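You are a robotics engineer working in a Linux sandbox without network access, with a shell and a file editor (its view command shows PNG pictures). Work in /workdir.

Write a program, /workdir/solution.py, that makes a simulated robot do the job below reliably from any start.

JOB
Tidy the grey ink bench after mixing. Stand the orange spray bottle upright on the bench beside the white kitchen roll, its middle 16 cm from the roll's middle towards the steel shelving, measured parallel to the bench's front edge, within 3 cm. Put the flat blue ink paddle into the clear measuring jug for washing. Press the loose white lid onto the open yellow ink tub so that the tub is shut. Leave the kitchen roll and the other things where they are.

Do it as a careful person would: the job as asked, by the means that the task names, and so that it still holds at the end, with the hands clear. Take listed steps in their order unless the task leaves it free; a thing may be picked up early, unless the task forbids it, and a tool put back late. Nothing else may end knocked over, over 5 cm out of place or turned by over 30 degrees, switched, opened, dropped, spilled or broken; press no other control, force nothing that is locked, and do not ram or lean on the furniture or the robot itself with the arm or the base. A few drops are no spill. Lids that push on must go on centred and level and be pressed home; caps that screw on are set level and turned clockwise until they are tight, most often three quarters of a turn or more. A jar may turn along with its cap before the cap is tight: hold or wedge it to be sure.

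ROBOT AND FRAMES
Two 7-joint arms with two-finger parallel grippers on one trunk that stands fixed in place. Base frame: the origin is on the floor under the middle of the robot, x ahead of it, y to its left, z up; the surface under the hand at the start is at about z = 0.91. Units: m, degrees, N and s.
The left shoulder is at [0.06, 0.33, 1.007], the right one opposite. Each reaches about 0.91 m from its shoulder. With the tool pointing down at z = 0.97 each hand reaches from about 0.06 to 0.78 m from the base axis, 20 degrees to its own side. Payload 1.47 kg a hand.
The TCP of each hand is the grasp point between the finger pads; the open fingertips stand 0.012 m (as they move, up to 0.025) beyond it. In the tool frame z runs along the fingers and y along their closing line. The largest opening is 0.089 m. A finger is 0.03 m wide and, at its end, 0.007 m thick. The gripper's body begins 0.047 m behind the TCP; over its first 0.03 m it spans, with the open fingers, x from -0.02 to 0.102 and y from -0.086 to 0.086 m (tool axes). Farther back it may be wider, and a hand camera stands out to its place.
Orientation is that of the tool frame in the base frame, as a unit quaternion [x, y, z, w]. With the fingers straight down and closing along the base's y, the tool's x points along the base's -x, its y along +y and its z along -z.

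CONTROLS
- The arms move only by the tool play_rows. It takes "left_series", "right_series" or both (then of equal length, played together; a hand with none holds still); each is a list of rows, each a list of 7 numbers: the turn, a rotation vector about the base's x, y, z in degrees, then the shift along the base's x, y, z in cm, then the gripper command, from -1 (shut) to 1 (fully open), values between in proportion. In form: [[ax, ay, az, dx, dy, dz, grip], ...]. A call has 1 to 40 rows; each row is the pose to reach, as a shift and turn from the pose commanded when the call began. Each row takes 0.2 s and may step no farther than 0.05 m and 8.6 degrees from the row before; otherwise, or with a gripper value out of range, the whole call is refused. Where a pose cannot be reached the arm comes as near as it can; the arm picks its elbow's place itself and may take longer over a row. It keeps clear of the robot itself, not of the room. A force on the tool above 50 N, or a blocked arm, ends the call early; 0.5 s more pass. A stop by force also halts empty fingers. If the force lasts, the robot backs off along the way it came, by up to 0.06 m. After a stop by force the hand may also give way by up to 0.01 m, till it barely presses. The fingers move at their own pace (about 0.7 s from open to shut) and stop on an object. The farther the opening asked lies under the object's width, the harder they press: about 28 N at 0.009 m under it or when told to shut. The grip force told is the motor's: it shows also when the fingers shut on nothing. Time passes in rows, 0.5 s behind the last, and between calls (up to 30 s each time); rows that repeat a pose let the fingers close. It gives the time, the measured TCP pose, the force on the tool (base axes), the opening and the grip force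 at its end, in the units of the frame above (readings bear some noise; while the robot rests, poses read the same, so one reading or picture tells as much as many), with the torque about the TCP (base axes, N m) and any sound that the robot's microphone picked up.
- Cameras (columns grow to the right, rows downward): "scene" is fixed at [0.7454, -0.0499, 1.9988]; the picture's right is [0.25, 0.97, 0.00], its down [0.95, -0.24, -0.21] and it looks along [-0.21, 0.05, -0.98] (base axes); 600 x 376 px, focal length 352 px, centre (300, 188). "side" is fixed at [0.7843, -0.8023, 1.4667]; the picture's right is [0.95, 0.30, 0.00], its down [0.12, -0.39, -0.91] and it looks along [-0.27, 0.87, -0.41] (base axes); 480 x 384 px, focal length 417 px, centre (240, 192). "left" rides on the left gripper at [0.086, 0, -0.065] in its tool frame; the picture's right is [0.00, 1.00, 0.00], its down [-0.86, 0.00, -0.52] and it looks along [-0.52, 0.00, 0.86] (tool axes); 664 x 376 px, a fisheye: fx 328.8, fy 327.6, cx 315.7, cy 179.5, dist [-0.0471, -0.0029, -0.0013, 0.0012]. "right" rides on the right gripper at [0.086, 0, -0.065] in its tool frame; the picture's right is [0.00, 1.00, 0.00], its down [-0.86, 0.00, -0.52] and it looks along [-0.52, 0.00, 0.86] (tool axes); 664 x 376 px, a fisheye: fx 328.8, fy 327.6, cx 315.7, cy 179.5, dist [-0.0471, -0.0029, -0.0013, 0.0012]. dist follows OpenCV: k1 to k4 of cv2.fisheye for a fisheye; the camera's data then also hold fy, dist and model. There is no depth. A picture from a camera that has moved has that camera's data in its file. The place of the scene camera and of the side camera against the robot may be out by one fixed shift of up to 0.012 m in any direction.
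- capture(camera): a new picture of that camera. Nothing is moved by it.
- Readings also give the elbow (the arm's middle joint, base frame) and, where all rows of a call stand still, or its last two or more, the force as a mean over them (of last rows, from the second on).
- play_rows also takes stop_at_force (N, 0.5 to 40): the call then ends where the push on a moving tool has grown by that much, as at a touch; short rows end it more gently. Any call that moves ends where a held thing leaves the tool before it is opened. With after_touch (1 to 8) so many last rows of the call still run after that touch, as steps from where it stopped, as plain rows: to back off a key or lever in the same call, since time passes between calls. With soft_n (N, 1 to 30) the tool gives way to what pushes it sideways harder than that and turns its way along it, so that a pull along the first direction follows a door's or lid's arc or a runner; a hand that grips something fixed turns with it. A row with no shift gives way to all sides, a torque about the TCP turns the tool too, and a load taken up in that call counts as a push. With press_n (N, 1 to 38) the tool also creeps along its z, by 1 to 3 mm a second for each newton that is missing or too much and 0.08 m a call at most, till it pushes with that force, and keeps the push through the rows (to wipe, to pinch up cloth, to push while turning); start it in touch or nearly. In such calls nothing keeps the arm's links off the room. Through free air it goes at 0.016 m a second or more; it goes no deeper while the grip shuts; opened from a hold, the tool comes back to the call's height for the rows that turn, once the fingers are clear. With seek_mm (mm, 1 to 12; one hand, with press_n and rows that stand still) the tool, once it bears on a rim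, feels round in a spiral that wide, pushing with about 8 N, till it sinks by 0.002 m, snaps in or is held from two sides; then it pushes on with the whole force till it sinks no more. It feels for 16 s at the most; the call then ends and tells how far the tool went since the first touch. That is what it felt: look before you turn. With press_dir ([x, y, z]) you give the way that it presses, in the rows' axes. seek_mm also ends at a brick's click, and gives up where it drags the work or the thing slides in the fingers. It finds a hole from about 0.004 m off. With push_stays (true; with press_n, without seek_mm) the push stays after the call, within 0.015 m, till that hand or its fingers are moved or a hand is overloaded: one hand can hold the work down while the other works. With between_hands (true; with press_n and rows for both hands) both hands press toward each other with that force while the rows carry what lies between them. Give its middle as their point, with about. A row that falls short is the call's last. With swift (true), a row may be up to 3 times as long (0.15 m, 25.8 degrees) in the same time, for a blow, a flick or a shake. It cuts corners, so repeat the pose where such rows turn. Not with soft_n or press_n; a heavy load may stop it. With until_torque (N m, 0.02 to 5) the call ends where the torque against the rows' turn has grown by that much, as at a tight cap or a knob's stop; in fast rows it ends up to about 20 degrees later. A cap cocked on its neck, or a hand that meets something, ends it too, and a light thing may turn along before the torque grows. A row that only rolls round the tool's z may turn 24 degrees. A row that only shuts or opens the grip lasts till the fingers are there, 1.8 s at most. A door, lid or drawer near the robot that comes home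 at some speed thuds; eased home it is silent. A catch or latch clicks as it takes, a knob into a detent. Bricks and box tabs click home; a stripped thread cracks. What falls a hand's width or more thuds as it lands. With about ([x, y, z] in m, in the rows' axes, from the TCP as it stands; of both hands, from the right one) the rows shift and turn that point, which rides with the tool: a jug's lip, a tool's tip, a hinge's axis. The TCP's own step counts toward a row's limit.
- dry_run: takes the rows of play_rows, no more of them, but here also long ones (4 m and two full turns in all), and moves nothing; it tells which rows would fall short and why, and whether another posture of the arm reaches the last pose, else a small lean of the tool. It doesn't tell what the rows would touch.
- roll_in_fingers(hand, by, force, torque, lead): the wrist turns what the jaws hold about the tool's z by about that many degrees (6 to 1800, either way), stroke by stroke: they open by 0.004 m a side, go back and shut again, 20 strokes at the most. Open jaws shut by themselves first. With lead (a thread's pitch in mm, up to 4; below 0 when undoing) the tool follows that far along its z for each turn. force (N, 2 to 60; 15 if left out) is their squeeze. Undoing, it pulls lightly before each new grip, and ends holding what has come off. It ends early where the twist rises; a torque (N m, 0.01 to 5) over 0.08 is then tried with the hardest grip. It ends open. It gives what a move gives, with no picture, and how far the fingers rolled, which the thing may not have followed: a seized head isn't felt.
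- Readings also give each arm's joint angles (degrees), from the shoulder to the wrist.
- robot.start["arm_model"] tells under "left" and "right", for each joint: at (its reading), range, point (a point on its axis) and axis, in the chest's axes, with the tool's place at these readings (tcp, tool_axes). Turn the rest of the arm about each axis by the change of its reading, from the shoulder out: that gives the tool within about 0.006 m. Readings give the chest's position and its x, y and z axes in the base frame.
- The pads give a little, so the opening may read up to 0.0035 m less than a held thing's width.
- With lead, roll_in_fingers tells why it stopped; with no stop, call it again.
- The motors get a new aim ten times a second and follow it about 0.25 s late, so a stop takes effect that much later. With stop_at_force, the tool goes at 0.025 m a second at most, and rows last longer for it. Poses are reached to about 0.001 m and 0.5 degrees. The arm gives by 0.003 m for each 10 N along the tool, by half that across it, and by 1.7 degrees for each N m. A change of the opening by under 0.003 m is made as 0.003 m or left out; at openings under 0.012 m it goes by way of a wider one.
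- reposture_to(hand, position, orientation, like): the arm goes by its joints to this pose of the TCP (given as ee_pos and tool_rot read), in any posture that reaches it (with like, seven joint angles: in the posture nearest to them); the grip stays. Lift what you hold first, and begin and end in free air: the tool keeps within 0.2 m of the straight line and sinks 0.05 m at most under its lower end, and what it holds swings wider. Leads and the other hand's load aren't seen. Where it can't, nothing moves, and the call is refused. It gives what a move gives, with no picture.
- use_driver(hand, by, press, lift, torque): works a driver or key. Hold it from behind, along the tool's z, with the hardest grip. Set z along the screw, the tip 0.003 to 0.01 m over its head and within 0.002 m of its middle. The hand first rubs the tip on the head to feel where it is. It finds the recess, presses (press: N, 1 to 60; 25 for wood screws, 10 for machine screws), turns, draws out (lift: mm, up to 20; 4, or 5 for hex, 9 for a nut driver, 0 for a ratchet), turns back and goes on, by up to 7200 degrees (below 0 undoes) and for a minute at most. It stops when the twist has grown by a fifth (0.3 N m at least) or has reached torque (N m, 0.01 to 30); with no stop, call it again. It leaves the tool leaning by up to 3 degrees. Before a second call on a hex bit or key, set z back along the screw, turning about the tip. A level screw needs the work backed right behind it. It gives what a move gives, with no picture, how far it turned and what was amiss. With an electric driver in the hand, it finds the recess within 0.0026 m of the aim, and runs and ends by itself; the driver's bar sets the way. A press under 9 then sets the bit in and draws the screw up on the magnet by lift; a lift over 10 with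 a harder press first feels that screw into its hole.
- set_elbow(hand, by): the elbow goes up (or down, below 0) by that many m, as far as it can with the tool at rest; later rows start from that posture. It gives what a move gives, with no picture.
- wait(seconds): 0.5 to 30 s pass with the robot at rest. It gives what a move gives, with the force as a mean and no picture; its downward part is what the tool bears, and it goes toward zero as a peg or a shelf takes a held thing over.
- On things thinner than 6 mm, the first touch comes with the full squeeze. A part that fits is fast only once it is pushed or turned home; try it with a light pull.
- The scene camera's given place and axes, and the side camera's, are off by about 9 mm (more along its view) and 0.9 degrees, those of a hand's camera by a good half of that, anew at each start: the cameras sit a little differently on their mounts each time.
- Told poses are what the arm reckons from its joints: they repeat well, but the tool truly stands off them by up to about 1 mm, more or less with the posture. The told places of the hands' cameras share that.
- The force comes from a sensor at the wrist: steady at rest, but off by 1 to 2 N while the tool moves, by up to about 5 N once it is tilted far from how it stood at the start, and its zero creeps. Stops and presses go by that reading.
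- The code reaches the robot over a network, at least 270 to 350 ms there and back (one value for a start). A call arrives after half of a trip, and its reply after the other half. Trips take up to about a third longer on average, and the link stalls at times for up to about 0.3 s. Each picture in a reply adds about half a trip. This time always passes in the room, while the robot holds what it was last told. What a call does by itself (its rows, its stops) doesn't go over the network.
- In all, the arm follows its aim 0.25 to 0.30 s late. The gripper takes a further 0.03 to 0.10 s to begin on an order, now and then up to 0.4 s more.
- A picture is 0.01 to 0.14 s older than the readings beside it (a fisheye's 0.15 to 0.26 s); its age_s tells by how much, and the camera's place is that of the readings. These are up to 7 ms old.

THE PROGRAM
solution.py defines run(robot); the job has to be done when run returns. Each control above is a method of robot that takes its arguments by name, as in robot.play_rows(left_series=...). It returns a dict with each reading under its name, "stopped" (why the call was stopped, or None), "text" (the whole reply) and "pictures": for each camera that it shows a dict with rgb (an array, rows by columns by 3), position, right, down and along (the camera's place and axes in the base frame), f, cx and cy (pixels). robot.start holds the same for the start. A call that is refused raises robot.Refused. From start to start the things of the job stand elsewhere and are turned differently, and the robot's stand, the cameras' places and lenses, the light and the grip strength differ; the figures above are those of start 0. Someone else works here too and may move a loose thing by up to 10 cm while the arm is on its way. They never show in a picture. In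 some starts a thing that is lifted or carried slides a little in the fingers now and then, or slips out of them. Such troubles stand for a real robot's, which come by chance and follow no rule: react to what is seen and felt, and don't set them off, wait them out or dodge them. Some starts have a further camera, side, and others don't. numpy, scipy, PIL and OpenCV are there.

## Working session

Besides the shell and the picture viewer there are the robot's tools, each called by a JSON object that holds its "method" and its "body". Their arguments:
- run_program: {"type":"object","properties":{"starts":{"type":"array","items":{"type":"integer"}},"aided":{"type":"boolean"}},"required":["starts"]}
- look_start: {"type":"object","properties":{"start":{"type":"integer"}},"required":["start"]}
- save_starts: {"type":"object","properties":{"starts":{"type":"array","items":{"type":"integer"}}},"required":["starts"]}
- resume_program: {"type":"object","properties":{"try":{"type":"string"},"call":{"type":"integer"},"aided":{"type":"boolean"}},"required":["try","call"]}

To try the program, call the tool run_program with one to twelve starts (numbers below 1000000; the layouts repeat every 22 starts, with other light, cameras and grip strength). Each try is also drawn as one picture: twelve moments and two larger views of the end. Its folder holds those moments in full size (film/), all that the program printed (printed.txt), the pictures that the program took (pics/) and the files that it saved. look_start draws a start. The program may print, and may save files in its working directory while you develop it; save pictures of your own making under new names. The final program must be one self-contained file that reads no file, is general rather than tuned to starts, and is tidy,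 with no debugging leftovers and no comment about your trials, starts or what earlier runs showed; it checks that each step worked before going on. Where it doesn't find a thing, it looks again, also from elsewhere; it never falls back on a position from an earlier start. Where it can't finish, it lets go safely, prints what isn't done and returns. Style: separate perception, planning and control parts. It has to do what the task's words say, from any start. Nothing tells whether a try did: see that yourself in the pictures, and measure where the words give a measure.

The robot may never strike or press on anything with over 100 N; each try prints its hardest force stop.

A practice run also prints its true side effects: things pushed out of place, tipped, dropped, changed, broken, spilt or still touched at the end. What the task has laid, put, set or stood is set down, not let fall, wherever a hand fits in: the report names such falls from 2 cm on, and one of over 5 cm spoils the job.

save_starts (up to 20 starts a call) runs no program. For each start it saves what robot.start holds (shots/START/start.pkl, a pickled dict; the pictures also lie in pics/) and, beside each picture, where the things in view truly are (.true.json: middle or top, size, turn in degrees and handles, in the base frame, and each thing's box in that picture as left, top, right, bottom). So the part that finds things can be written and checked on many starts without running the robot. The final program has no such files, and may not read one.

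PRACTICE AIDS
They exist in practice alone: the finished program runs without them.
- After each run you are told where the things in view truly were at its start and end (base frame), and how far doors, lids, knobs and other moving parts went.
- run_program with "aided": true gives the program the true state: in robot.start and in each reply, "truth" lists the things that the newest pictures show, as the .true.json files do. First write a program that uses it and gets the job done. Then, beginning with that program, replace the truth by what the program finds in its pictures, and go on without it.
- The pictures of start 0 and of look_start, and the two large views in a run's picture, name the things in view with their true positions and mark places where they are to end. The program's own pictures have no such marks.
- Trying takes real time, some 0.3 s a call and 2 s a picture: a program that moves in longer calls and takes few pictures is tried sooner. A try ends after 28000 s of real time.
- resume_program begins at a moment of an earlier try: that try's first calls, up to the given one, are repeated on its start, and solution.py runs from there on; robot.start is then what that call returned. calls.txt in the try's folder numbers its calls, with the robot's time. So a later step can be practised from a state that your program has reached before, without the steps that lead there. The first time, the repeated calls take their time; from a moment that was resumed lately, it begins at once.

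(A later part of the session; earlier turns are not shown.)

```bash
cd /workdir && cat src/p2b_places.py && cat src/p2a_paths.py
```

```text
# ----- Picking and placing with one hand -----

BACK_OFF = 0.07
LIFT = 0.04 * Z
APPROACH_OPENING = {"bottle": OPEN, "paddle": 0.052, "brush": 0.056, "neck": 0.042}
NECK, NECK_WIDTH = 0.148 * X, 0.027    # in the bottle's frame
BOTTLE_FROM_ROLL = np.array([0.0, -0.16, 0.0])
# Closing line, distance from the foot, depth and cost. The bottle balances at 0.085 m.
BOTTLE_GRIPS = ((Z, 0.085, -0.012, 0.0), (Y, 0.085, 0.003, 0.35), (Y, 0.085, 0.0, 0.5),
                (Y, 0.085, -0.005, 3.5), (Y, 0.073, -0.002, 8.0))
# Places (x, z) in a handle's middle, and how far beyond them the fingertips go.
HANDLE_GRIPS = {"paddle": [(x, 0.0, 0.0043) for x in (-0.098, -0.082, -0.02)],
                "brush": [(-0.005, 0.073, 0.018)]}


class Options(NamedTuple):
    """Alternative poses, each with a cost and the offset from which it is approached."""
    poses: np.ndarray
    costs: np.ndarray
    rises: np.ndarray

    def take(self, index):
        return Options(*(part[index] for part in self))

    def best(self, count, extra=0.0):
        """The cheapest few that stay possible with these extra costs, which are added."""
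        costs = self.costs + extra
        order = np.argsort(costs)[:count]
        return self._replace(costs=costs).take(order[costs[order] < BLOCKED])


def options(poses, costs=0.0, rise=LIFT):
    poses = np.reshape(poses, (-1, 4, 4))
    return Options(poses, np.zeros(len(poses)) + costs, np.tile(rise, (len(poses), 1)))


def grasp_axes(across, tilt, face, roll):
    """Tool axes that close across a thing and lean towards its x by a tilt."""
    along = face * np.cross(X, across) * np.cos(tilt) + X * np.sin(tilt)
    return axes_from(along, np.cross(roll * across, along))


def grasps_of(name):
    """Tool poses in a thing's frame at which the fingers can take it."""
    grasps, costs, ways = [], [], list(itertools.product((-1, 1), (-1, 1)))
    for tilt, (face, roll) in itertools.product(np.arange(-35, 56, 5) * DEG, ways):
        if name == "bottle":
            for across, x, depth, cost in BOTTLE_GRIPS:
                middle = x * X + face * np.cross(X, across) * depth
                grasps.append(pose(middle, grasp_axes(across, tilt, face, roll)))
                costs.append(0.5 * tilt ** 2 + cost)
        else:
            for x, z, depth in HANDLE_GRIPS[name]:
                tip = x * X + (z + face * (depth - 0.015 * abs(np.sin(tilt)))) * Z
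                grasps.append(backed(pose(tip, grasp_axes(Y, tilt, face, roll)),
                                     fingertip_reach(HANDLE_WIDTH)))
                costs.append(1.2 * tilt ** 2 - 3 * x)
    body = hand_balls(APPROACH_OPENING[name])[FINGER_BALLS:]
    grasps = options(grasps, costs)
    room = (SHAPES[name].distance(transform(grasps.poses, body[:, :3])) - body[:, 3]).min(1)
    return grasps.best(len(room), np.exp(-np.maximum(room, 0) / 0.004) + BLOCKED * (room < 0.002))


def neck_grasps():
    """Tool poses in the bottle's frame at which the fingertips can take its neck."""
    tilts, leans, rolls = np.array([*itertools.product(
        np.arange(-30, 31, 10) * DEG, np.arange(0, 360, 7.5) * DEG, (-1, 1))]).T
    axes = about(X, leans) @ grasp_axes(Y, tilts[:, None], 1, rolls[:, None])
    grasps = backed(pose(NECK, axes), fingertip_reach(NECK_WIDTH) - 0.008)
    return options(grasps, tilts ** 2)


def part_at(name, grasp):
    return "neck" if name == "bottle" and grasp[0, 3] > 0.12 else name


def held_width(name, grasp):
    """The opening that a grasp on a thing should give."""
    return {"bottle": np.hypot(BOTTLE_WIDTH * grasp[1, 1], BOTTLE_DEPTH * grasp[2, 1]),
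            "neck": NECK_WIDTH}.get(part_at(name, grasp), HANDLE_WIDTH)


def room_for(name, poses, scene, skip=()):
    balls = LOAD_BALLS[name]
    return (scene.distance(transform(poses, balls[:, :3]), (name, *skip)) - balls[:, 3]).min(-1)


def crowding(room, scale):
    return 3 * np.exp(-np.maximum(room, 0) / scale) + BLOCKED * (room < 0.002)


def lifts_of(name, scene):
    """The least lifts that free a thing from its neighbours, straight up or a little to a
    side; those that lead away from the neighbours are the cheaper."""
    here, sides = scene.things[name], np.vstack([0 * X, 0.014 * circle(6)])
    lifts = LIFT + sides[:, None] + np.outer(np.arange(0, 0.11, 0.015), Z)
    room = room_for(name, shifted(here, lifts), scene)
    lifts = lifts[np.arange(len(sides)), np.minimum(room, 0.004).argmax(1)]
    nearness = expit(-room_for(name, shifted(here, sides), scene) / 0.01)
    return Options(np.tile(here, (len(sides), 1, 1)), 30 * norm(lifts) + 3 * nearness, lifts)


def bottle_goal(scene):
    return place_of(scene.things["roll"]) + BOTTLE_FROM_ROLL


def goals_of(name, scene):
    """The poses in which a thing counts as put away."""
    headings = about(Z, np.arange(0, 360, 15) * DEG)
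    if name == "bottle":
        offsets = np.repeat(np.vstack([0 * X, 0.011 * circle(4)]), len(headings), 0)
        upright = np.tile(headings, (5, 1, 1)) @ axes_of(RESTS[name][-1])
        poses = pose(bottle_goal(scene) + offsets, upright) @ pose(-SHAPES[name].middle[1] / 2 * Y)
        room = room_for(name, poses, scene)
        return options(poses, 150 * norm(offsets) + crowding(room, 0.006), 0.05 * Z).best(120)
    if name == "brush":
        offsets = np.vstack([0 * X, 0.012 * circle(8)])
        poses = shifted(scene.brush_home, offsets)
        return options(poses, 50 * norm(offsets) + crowding(room_for(name, poses, scene), 0.01))
    lean = pose(axes=about(Y, 63 * DEG)) @ FACES
    tips = pose(place_of(scene.things["jug"]), headings) @ pose((0.026, 0, JUG_FLOOR + 0.001))
    poses = (tips[:, None] @ lean @ pose(-PADDLE_HALF * X)).reshape(-1, 4, 4)
    costs = crowding(room_for(name, poses, scene, skip=("jug",)), 0.01)
    if "tub" in scene.things:
        handle_ends = place_of(poses @ pose(-PADDLE_HALF * X))
        apart = norm((handle_ends - place_of(scene.things["tub"]))[:, :2])
        costs += 25 * np.maximum(0.24 - apart, 0)
    return options(poses, costs, (JUG_HEIGHT + 0.02) * Z).best(48)


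def spots_for(name, scene, random, count=500):
    """Free places where a thing can be laid down in between."""
    places = grid(((scene.front, 0.74), (-0.32, 0.5)), 0.008, BENCH).reshape(-1, 3)
    places = places[scene.distance(places + 0.005 * Z, (name,)) > 0.03]
    places = random.choice(places, 60 * count)
    poses = (pose(places, about(Z, random.uniform(-np.pi, np.pi, len(places))))
             @ pose(-SHAPES[name].middle[0] * X) @ random.choice(LYING[name], len(places)))
    inset = scene.inset(transform(poses, LOAD_BALLS[name][:, :3])).min(1) - 0.03
    room = np.minimum(room_for(name, poses, scene), inset)
    free = np.flatnonzero(room > 0.01)[:count]
    detour = norm(places[free] - place_of(scene.things[name]))
    crossing = np.mean(room_for(name, line(scene.things[name], poses[free], 8), scene) < 0, axis=1)
    return options(poses[free], crowding(room[free], 0.015) + 2 * detour + 3 * crossing)


class Transfer(NamedTuple):
    """With which hand and grasp a thing is taken, the path to it and where it may go."""
    cost: float
    hand: str
    grasp: np.ndarray
    lift: np.ndarray
    path: np.ndarray
    destinations: tuple    # groups of places; for a drag, the one pose in which it ends


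class Transfers:
    """Chooses hand, grasp and destination for a thing. Where no grasp serves both for
    picking it up and for its goal, it goes by way of a spot where it is taken anew."""

    RELAY_COST = 7.0

    def __init__(self, planner):
        self.planner, self.scene = planner, planner.scene
        self.failures = []    # thing, hand and grasp of each try that came to nothing

    def legs(self, name, tools, rises):
        """The straight ways out of grasping poses: back along the fingers, and up."""
        skip = (name,)
        return [Leg(np.concatenate([tools[:, None], line(tools, ends, 3)], 1),
                    APPROACH_OPENING[name], skip, low=True)
                for ends in (backed(tools, BACK_OFF), shifted(tools, rises))]

    def visits(self, hand, name, grasps, places):
        """Costs (grasps, places) of the hand holding the thing at each of the places."""
        tools = (places.poses[None] @ grasps.poses[:, None]).reshape(-1, 4, 4)
        rises = np.tile(places.rises, (len(grasps.poses), 1))
        costs = np.full(len(tools), BLOCKED)
        likely = self.planner.plausible(hand, tools, APPROACH_OPENING[name], (name,))
        if likely.any():
            joints = self.planner.postures(hand, tools[likely])
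            costs[likely] = sum(self.planner.rate(hand, joints, leg._replace(alone=True))[1]
                                for leg in self.legs(name, tools[likely], rises[likely])) / 2
            costs[costs >= BLOCKED / 2] = BLOCKED
        return costs.reshape(len(grasps.poses), len(places.poses))

    def cheapest_visits(self, hand, name, grasps, places):
        """For each grasp, the cost of the best of the places."""
        return (self.visits(hand, name, grasps, places) + places.costs).min(1, initial=BLOCKED)

    def destinations(self, name):
        """The goals, the spots from which one more transfer reaches a goal, and any other
        spots, each with the cost of what is then still to do."""
        goals, grasps = goals_of(name, self.scene), grasps_of(name)
        spots = spots_for(name, self.scene, self.planner.random)
        onward = np.full(len(spots.poses), BLOCKED)
        for hand in HANDS:
            last = grasps.best(24, self.cheapest_visits(hand, name, grasps, goals))
            leaving = self.visits(hand, name, last, spots) + last.costs[:, None]
            onward = np.minimum(onward, leaving.min(0, initial=BLOCKED))
        remote = 40 * np.abs(SHAPES[name].middle_at(spots.poses)[:, 0] - 0.5)
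        return (goals, spots.best(200, onward + self.RELAY_COST),
                spots.best(100, remote + 3 * self.RELAY_COST))

    def grasps(self, name, hand):
        """The grasps on a thing, those dearer that are like one that has failed."""
        grasps = grasps_of(name)
        alike = [norm(rotation_vector(axes_of(inverse(failed) @ grasps.poses))) < 12 * DEG
                 for *which, failed in self.failures if which == [name, hand]]
        return grasps._replace(costs=grasps.costs + 2 * np.sum(alike, 0))

    def picks(self, name, destinations):
        """Promising hands, grasps and lifts for the thing where it is now, with their costs."""
        here, choices = lifts_of(name, self.scene), []
        places = Options(*map(np.concatenate, zip(*destinations)))
        for hand in HANDS:
            grasps = self.grasps(name, hand)
            lifting = self.visits(hand, name, grasps, here) + here.costs
            usable = grasps._replace(rises=here.rises[lifting.argmin(1)]).best(40, lifting.min(1))
            for grasp, cost, lift in zip(*usable):
                onward = self.cheapest_visits(hand, name, options(grasp), places)[0]
                choices.append((cost + onward, hand, grasp, lift, cost))
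        choices.sort(key=lambda choice: choice[0])
        return [choice for cost, *choice in choices[:24] if cost < BLOCKED]

    def plan(self, name):
        """The best transfer among those that were thought through to their end. A bottle
        that no hand can lift is dragged."""
        destinations, transfers = self.destinations(name), []
        for hand, grasp, lift, cost in self.picks(name, destinations):
            if len(transfers) < 6:
                with suppress(Setback):
                    way, lifted = self.way_to_pick(hand, name, grasp, lift)
                    onward, _ = self.way_to_place(hand, name, grasp, destinations, lifted)
                    cost += way.cost + onward.cost
                    transfers.append(Transfer(cost, hand, grasp, lift, way.path, destinations))
        if not transfers and name == "bottle":
            return self.plan_drag()
        if not transfers:
            raise Setback(f"neither hand can take the {name}")
        return min(transfers, key=lambda transfer: transfer.cost)

    def drag_ends(self):
        """Places to which the bottle can be dragged, rated by how well it is taken there."""
        here, random = self.scene.things["bottle"], self.planner.random
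        neck = pose(transform(here, NECK[None])[0])
        moves = pose(random.uniform(-0.15, 0.15, (2000, 3)) * (1, 1, 0),
                     about(Z, random.normal(0, 12 * DEG, 2000)))
        ends = neck @ moves @ inverse(neck) @ here
        room = room_for("bottle", line(here, ends, 10), self.scene)
        free = room.min(1) >= min(room_for("bottle", here, self.scene), 0.005)
        inside = self.scene.inset(SHAPES["bottle"].middle_at(ends)) > 0.14
        ends = options(ends, crowding(room[:, -1], 0.015) + 10 * norm(place_of(moves)))
        ends, grasps = ends.best(150, BLOCKED * ~(free & inside)), grasps_of("bottle")
        taking = np.min([self.visits(hand, "bottle", grasps, ends) for hand in HANDS], 0)
        return ends.best(6, (taking + grasps.costs[:, None]).min(0))

    def plan_drag(self):
        """The best way to drag the bottle by its neck to a handier place."""
        here, opening = self.scene.things["bottle"], APPROACH_OPENING["neck"]
        ends, necks, drags = self.drag_ends(), neck_grasps(), []
        for hand in HANDS:
            usable = self.planner.plausible(hand, here @ necks.poses, opening)
            which, where = np.nonzero(np.outer(usable, ends.costs))
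            first, last = here @ necks.poses[which], ends.poses[where] @ necks.poses[which]
            legs = [Leg(line(backed(first, BACK_OFF), first), opening, low=True)] + [
                Leg(paths, opening, ("bottle",), low=True)
                for paths in (line(first, last), line(last, backed(last, BACK_OFF)))]
            with suppress(Setback):
                way = self.planner.route(
                    hand, backed(first, BACK_OFF), then=legs, tries=400, polish=2,
                    costs=necks.costs[which] + ends.costs[where],
                    stance=self.planner.stance(hand)._replace(opening=opening))
                drags.append(Transfer(way.cost, hand, necks.poses[which[way.index]], 0.002 * Z,
                                      way.path, ends.poses[where[way.index]]))
        if not drags:
            raise Setback("neither hand can take the bottle")
        return min(drags, key=lambda drag: drag.cost)

    def way_to_pick(self, hand, name, grasp, lift):
        """The route to just before a grasp, and the arm's stance once the thing is lifted."""
        tool = self.scene.things[name] @ grasp
        back, up = self.legs(name, tool[None], lift)
        stance = self.planner.stance(hand)._replace(opening=APPROACH_OPENING[name])
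        way = self.planner.route(hand, back.paths[:, -1], stance=stance,
                                 then=(back._replace(paths=back.paths[:, ::-1]), up))
        return way, Stance(up.paths[0, -1], way.joints, held_width(name, grasp))

    def way_to_place(self, hand, name, grasp, destinations, stance=None):
        """The route with the thing to above a place, and that place. The destinations
        are groups of places, the better kinds first."""
        balls = LOAD_BALLS[name]
        load = np.c_[seen_from(grasp, balls[:, :3]), balls[:, 3]]
        ways = []
        for places in destinations:
            places = places.best(10, self.visits(hand, name, options(grasp), places)[0])
            if len(places.poses) and not any(way.cost < 3 * places.costs[0] for way, _ in ways):
                back, up = self.legs(name, places.poses @ grasp, places.rises)
                with suppress(Setback):
                    way = self.planner.route(hand, up.paths[:, -1], (name,), load, tries=300,
                                             then=(up._replace(paths=up.paths[:, ::-1]), back),
                                             costs=2 * places.costs, stance=stance,
                                             polish=1 if stance else 5)
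                    ways.append((way, places.poses[way.index]))
        if not ways:
            raise Setback(f"there is nowhere to put the {name} as it is held")
        return min(ways, key=lambda choice: choice[0].cost)


# =============================================================================
# Planning: paths, grasps and places, rated on a model of the whole robot
# =============================================================================

BLOCKED = 1000.0
TRAITS = 15
WRIST = 0.247    # how far the wrist lies behind the TCP
EASY_POSTURE = np.array([0, -46, 0, 115, 0, 69, 0]) * DEG


def reaching(position, tilt, yaw=0.0):
    """Tool pose with the fingers raised forward from straight down, camera on top."""
    return pose(position, about(Z, yaw) @ about(Y, -tilt) @ axes_from(-Z, X))


def ready_pose(hand):
    return reaching((0.40, 0.33 * SIDE[hand], 1.31), 42 * DEG)


def aside_pose(hand):
    return reaching((0.30, 0.45 * SIDE[hand], 1.36), 50 * DEG, -20 * DEG * SIDE[hand])


def blend(start, end, share, long_way=False):
    """Orientations (n, k, 3, 3) between two: the tool's axis swings over by the
    shortest way while the tool twists about it, the short or the long way round."""
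    normal = np.cross(start[..., 2], end[..., 2])
    angle = np.arctan2(norm(normal), (start[..., 2] * end[..., 2]).sum(-1))
    swing = unit(normal) * angle[..., None]
    rest = (rotation(swing) @ start).swapaxes(-1, -2) @ end
    twist = np.arctan2(rest[..., 1, 0], rest[..., 0, 0])
    twist = twist - 2 * np.pi * np.sign(twist) * long_way
    swung = rotation(swing[..., None, :] * share[..., None]) @ start[..., None, :, :]
    return swung @ about(Z, twist[..., None] * share)


def line(start, end, steps=4, long_way=False):
    """Straight paths (..., steps, 4, 4) that begin one step after the start."""
    share = np.arange(1, steps + 1) / steps
    first, last = place_of(start)[..., None, :], place_of(end)[..., None, :]
    return pose(first + (last - first) * share[:, None],
                blend(axes_of(start), axes_of(end), share, long_way))


def curves(start, ends, traits, steps=22):
    """An arched path from the start to each of the ends. Its shape follows from a row of
    TRAITS numbers, which are meant to be drawn from a normal distribution."""
    bulges, bow, shares = np.split(traits, (6, 9), 1)
    spread, early, late, begin, finish, way_round = ndtr(shares).T[..., None]
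    time = np.arange(1, steps + 1) / steps
    share = (time + (1 - np.cos(np.pi * time)) / 2)[:, None] / 2
    first, last = place_of(start), place_of(ends)
    inner = [first + (last - first) * along + spread * (0.12 * Z + 0.11 * bulge) for along, bulge
             in ((0.4 * early, bulges[:, :3]), (0.2 + 0.75 * late, bulges[:, 3:]))]
    weights = (1 - share) ** (3, 2, 1, 0) * share ** (0, 1, 2, 3) * (1, 3, 3, 1)
    places = weights @ np.stack([np.broadcast_to(first, last.shape), *inner, last], 1)
    begin, finish = 0.35 * spread * begin, 0.35 * spread * finish
    turned = np.clip((share.T - begin) / (1 - begin - finish), 0, 1)
    axes = blend(axes_of(start), axes_of(ends), turned, way_round[:, 0] < 0.3)
    return pose(places, rotation((0.3 * spread * bow)[:, None] * np.sin(np.pi * share)) @ axes)


class Leg(NamedTuple):
    """A stretch of motion, as alternative tool paths (n, k, 4, 4)."""
    paths: np.ndarray
    opening: float
    skip: tuple = ()          # things that are no obstacle to it
    load: np.ndarray = None   # balls round what is carried, in the tool frame
    low: bool = False         # the fingers are meant to come down to the bench
    alone: bool = False       # the other arm will not stand where it is now


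class Stance(NamedTuple):
    """How an arm stands."""
    tool: np.ndarray
    joints: np.ndarray
    opening: float


class Route(NamedTuple):
    """A path, which of the ends it leads to, its cost and the joints when all is done."""
    path: np.ndarray
    index: int
    cost: float
    joints: np.ndarray


class Planner:
    """Finds motions for one arm at a time, given the scene and the robot's state."""

    def __init__(self, state, scene):
        self.state, self.scene, self.arms = state, scene, state.arms
        self.random = np.random.default_rng(0)

    def body(self, hand, joints, leg):
        """Centres (n, k, m, 3) and radii of the balls round the arm and its load."""
        centres, radii = self.arms[hand].balls(joints.reshape(-1, 7), leg.opening)
        centres = centres.reshape(joints.shape[:2] + (-1, 3))
        if leg.load is not None:
            centres = np.concatenate([centres, transform(leg.paths, leg.load[:, :3])], 2)
            radii = np.r_[radii, leg.load[:, 3]]
        return centres, radii

    def gaps(self, centres, radii, leg, other_arm):
        """The room (n, k) round a body at each step of its paths."""
        first_link = len(hand_balls(0))
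        gaps = self.scene.distance(centres, leg.skip)
        above = centres[..., 2] - BENCH
        above[..., first_link:first_link + 2] = 1.0
        if leg.low:
            fingers = above[..., :FINGER_BALLS]
            fingers[fingers > radii[:FINGER_BALLS] - 0.001] = 1.0
        gaps = np.minimum(np.minimum(gaps, above), norm(centres[..., :2]) - 0.06) - radii
        gaps = gaps.min(-1)
        if other_arm is not None:
            other, sizes = other_arm
            for i in range(FINGER_BALLS - 4, len(sizes)):
                apart = norm(centres - other[..., i, None, :]) - radii - sizes[i]
                gaps = np.minimum(gaps, apart.min(-1) - 0.005)
        return gaps

    def margin(self, hand, joints):
        """How far joint paths keep from the limits and from a stretched or folded elbow."""
        low, high = self.arms[hand].limits
        margin = np.minimum(joints - low, high - joints)
        margin[..., 3] = np.minimum(joints[..., 3] - 15 * DEG, 162 * DEG - joints[..., 3])
        return np.maximum(margin.min((1, 2)), 0)

    def strain(self, hand, start, joints, misses):
        """Cost of joint paths: their length, and nearness to limits and singularities."""
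        margin = self.margin(hand, joints)
        start = np.broadcast_to(start, joints[:, 0].shape)[:, None]
        steps = np.diff(joints, axis=1, prepend=start)
        straight_wrist = np.exp(-(joints[..., 5] / (12 * DEG)) ** 2).mean(1)
        twisted = (joints[:, -1, [2, 4]] ** 2).sum(1)
        cost = (0.08 * norm(steps).sum(1) + 0.3 * (steps ** 2).sum(2).max(1) + 0.1 * twisted
                + straight_wrist + np.exp(-margin / (8 * DEG)))
        return cost + BLOCKED * ((misses.max(1) > 0.002) | (margin < 3 * DEG))

    def rate(self, hand, start, leg, least=0.0):
        """End postures and costs of a leg's paths; less room than least blocks one."""
        joints, misses = self.arms[hand].follow(start, leg.paths)
        cost = self.strain(hand, start, joints, misses)
        able = cost < BLOCKED
        if able.any():
            leg = leg._replace(paths=leg.paths[able])
            centres, radii = self.body(hand, joints[able], leg)
            other = None if leg.alone else self.state.balls(OTHER[hand])
            gaps = self.gaps(centres, radii, leg, other)
            tight = np.exp(-np.maximum(gaps, 0) / 0.012)
            cost[able] += 1.5 * (tight.max(1) + tight.mean(1)) + 8 * tight.max(1) ** 4
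            cost[able] += BLOCKED * (gaps.min(1) < least)
            if leg.load is not None:
                cost[able] += self.hazard(centres[:, :, -len(leg.load):], leg)
        return joints[:, -1], cost

    def hazard(self, load, leg):
        """Cost of carrying things high, over other things, over the ink or off the bench."""
        height = load[..., 2].min(2) - BENCH
        outside = np.maximum(0.05 - self.scene.inset(load.mean(2)), 0)
        below = load * (1, 1, 0) + (BENCH + 0.03) * Z
        room = (self.scene.distance(below, leg.skip) - leg.load[:, 3]).min(2)
        cost = 8 * height + 100 * height ** 2 + 40 * outside + 10 * expit((0.005 - room) / 0.008)
        if "tub" in self.scene.things:
            from_ink = norm((load - place_of(self.scene.things["tub"]))[..., :2]).min(2)
            cost += 40 * np.maximum(TUB_RADIUS + 0.03 - from_ink, 0)
        lasting = np.maximum(norm(np.gradient(place_of(leg.paths), axis=1)) / 0.02, 1)
        return (cost * lasting).mean(1)

    def plausible(self, hand, tools, opening, skip=()):
        """Which tool poses are roughly in reach and leave the gripper itself free."""
        balls = hand_balls(opening)
        wrists = place_of(backed(tools, WRIST))
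        able = (norm(wrists - self.arms[hand].shoulder) < 0.73) & (wrists[:, 2] > BENCH + 0.04)
        leg = Leg(tools[able, None], opening, skip, low=True)
        able[able] = self.gaps(transform(leg.paths, balls[:, :3]), balls[:, 3], leg, None)[:, 0] > 0
        return able

    def postures(self, hand, tools):
        """The joints with which the arm would come to tool poses, after swinging towards
        them. The tool twists the long way round where the wrist would run out of turn."""
        arm = self.arms[hand]
        x, y, _ = (place_of(backed(tools, WRIST)) - arm.shoulder).T
        swung = EASY_POSTURE + np.outer(np.arctan2(y, x), np.eye(7)[0])
        starts = pose(*(part[:, 7] for part in arm.frames(swung)))
        joints = arm.follow(swung, line(starts, tools, 7))[0][:, -1]
        wound = np.abs(joints[:, 6]) > arm.limits[1, 6] - 5 * DEG
        if wound.any():
            paths = line(starts[wound], tools[wound], 9, long_way=True)
            joints[wound] = arm.follow(swung[wound], paths)[0][:, -1]
        return joints

    def stance(self, hand):
        return Stance(self.state.pose(hand), self.state.joints(hand), self.state.opening(hand))

    def room_at(self, hand, stance, leg):
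        leg = leg._replace(paths=stance.tool[None, None])
        centres, radii = self.body(hand, stance.joints[None, None], leg)
        return self.gaps(centres, radii, leg, self.state.balls(OTHER[hand])).min()

    def route(self, hand, ends, skip=(), load=None, then=(), costs=0.0, tries=160,
              stance=None, homing=0.0, polish=0):
        """The best path through free air to one of the ends, from a stance or from where
        the arm is. The legs in then, which hold one path for each end, must be possible
        after it. Homing is how much it matters that the arm ends in an easy posture, and
        polish how many times the best paths are varied in search of better ones."""
        ends, stance = ends.reshape(-1, 4, 4), stance or self.stance(hand)
        leg = Leg(None, stance.opening, skip, load)
        least = min(self.room_at(hand, stance, leg) - 0.002, 0.003)

        def best_of(chosen, traits):
            paths = curves(stance.tool, ends[chosen], traits)
            joints, cost = self.rate(hand, stance.joints, leg._replace(paths=paths), least)
            cost += np.broadcast_to(costs, len(ends))[chosen] + homing * norm(joints - EASY_POSTURE)
            for later in then:
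                later = later._replace(paths=later.paths.reshape(len(ends), -1, 4, 4)[chosen])
                joints, more = self.rate(hand, joints, later)
                cost += more
            order = np.argsort(cost)[:8]
            route = Route(*(part[order[0]] for part in (paths, chosen, cost, joints)))
            return route, chosen[order], traits[order]

        for count in (tries, 3 * tries) if len(ends) else ():
            route, chosen, traits = best_of(np.arange(count) % len(ends),
                                            self.random.normal(size=(count, TRAITS)))
            if route.cost < BLOCKED:
                for _ in range(polish):
                    sizes = np.linspace(0, 0.8, 16)[:, None, None]
                    traits = traits + sizes * self.random.normal(size=(16, *traits.shape))
                    route, chosen, traits = best_of(np.tile(chosen, 16), np.vstack(traits))
                return route
        raise Setback(f"there is no free way for the {hand} hand")

    def viewpoint(self, hand, target, distance, slant):
        """A path to where the hand's camera has a free look at a target, from about
        that distance; slant is how far from straight above it may well look."""
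        count = 120
        lean = self.random.normal(0, slant, (count, 3)) * (1, 1, 0)
        eyes = target + unit(Z + lean) * distance * self.random.uniform(0.9, 1.5, (count, 1))
        rightward = about(Z, self.random.uniform(-4, 1, count)) @ X
        cameras = pose(eyes, axes_from(target - eyes, rightward))
        tools = cameras @ pose(axes=about(X, -0.12)) @ inverse(CAMERA_IN_TOOL)
        centres, radii = self.state.balls(OTHER[hand])
        sight = np.linspace(eyes, target, 12)[:-2]
        hidden = (norm(sight[..., None, :] - centres) - radii).min((0, 2)) < 0.03
        hidden |= self.scene.distance(sight[:-2]).min(0) < 0.0
        costs = 0.5 * norm(lean) / slant + 2 * norm(eyes - target) / distance + 5 * hidden
        return self.route(hand, tools, costs=costs, tries=3 * count)
```

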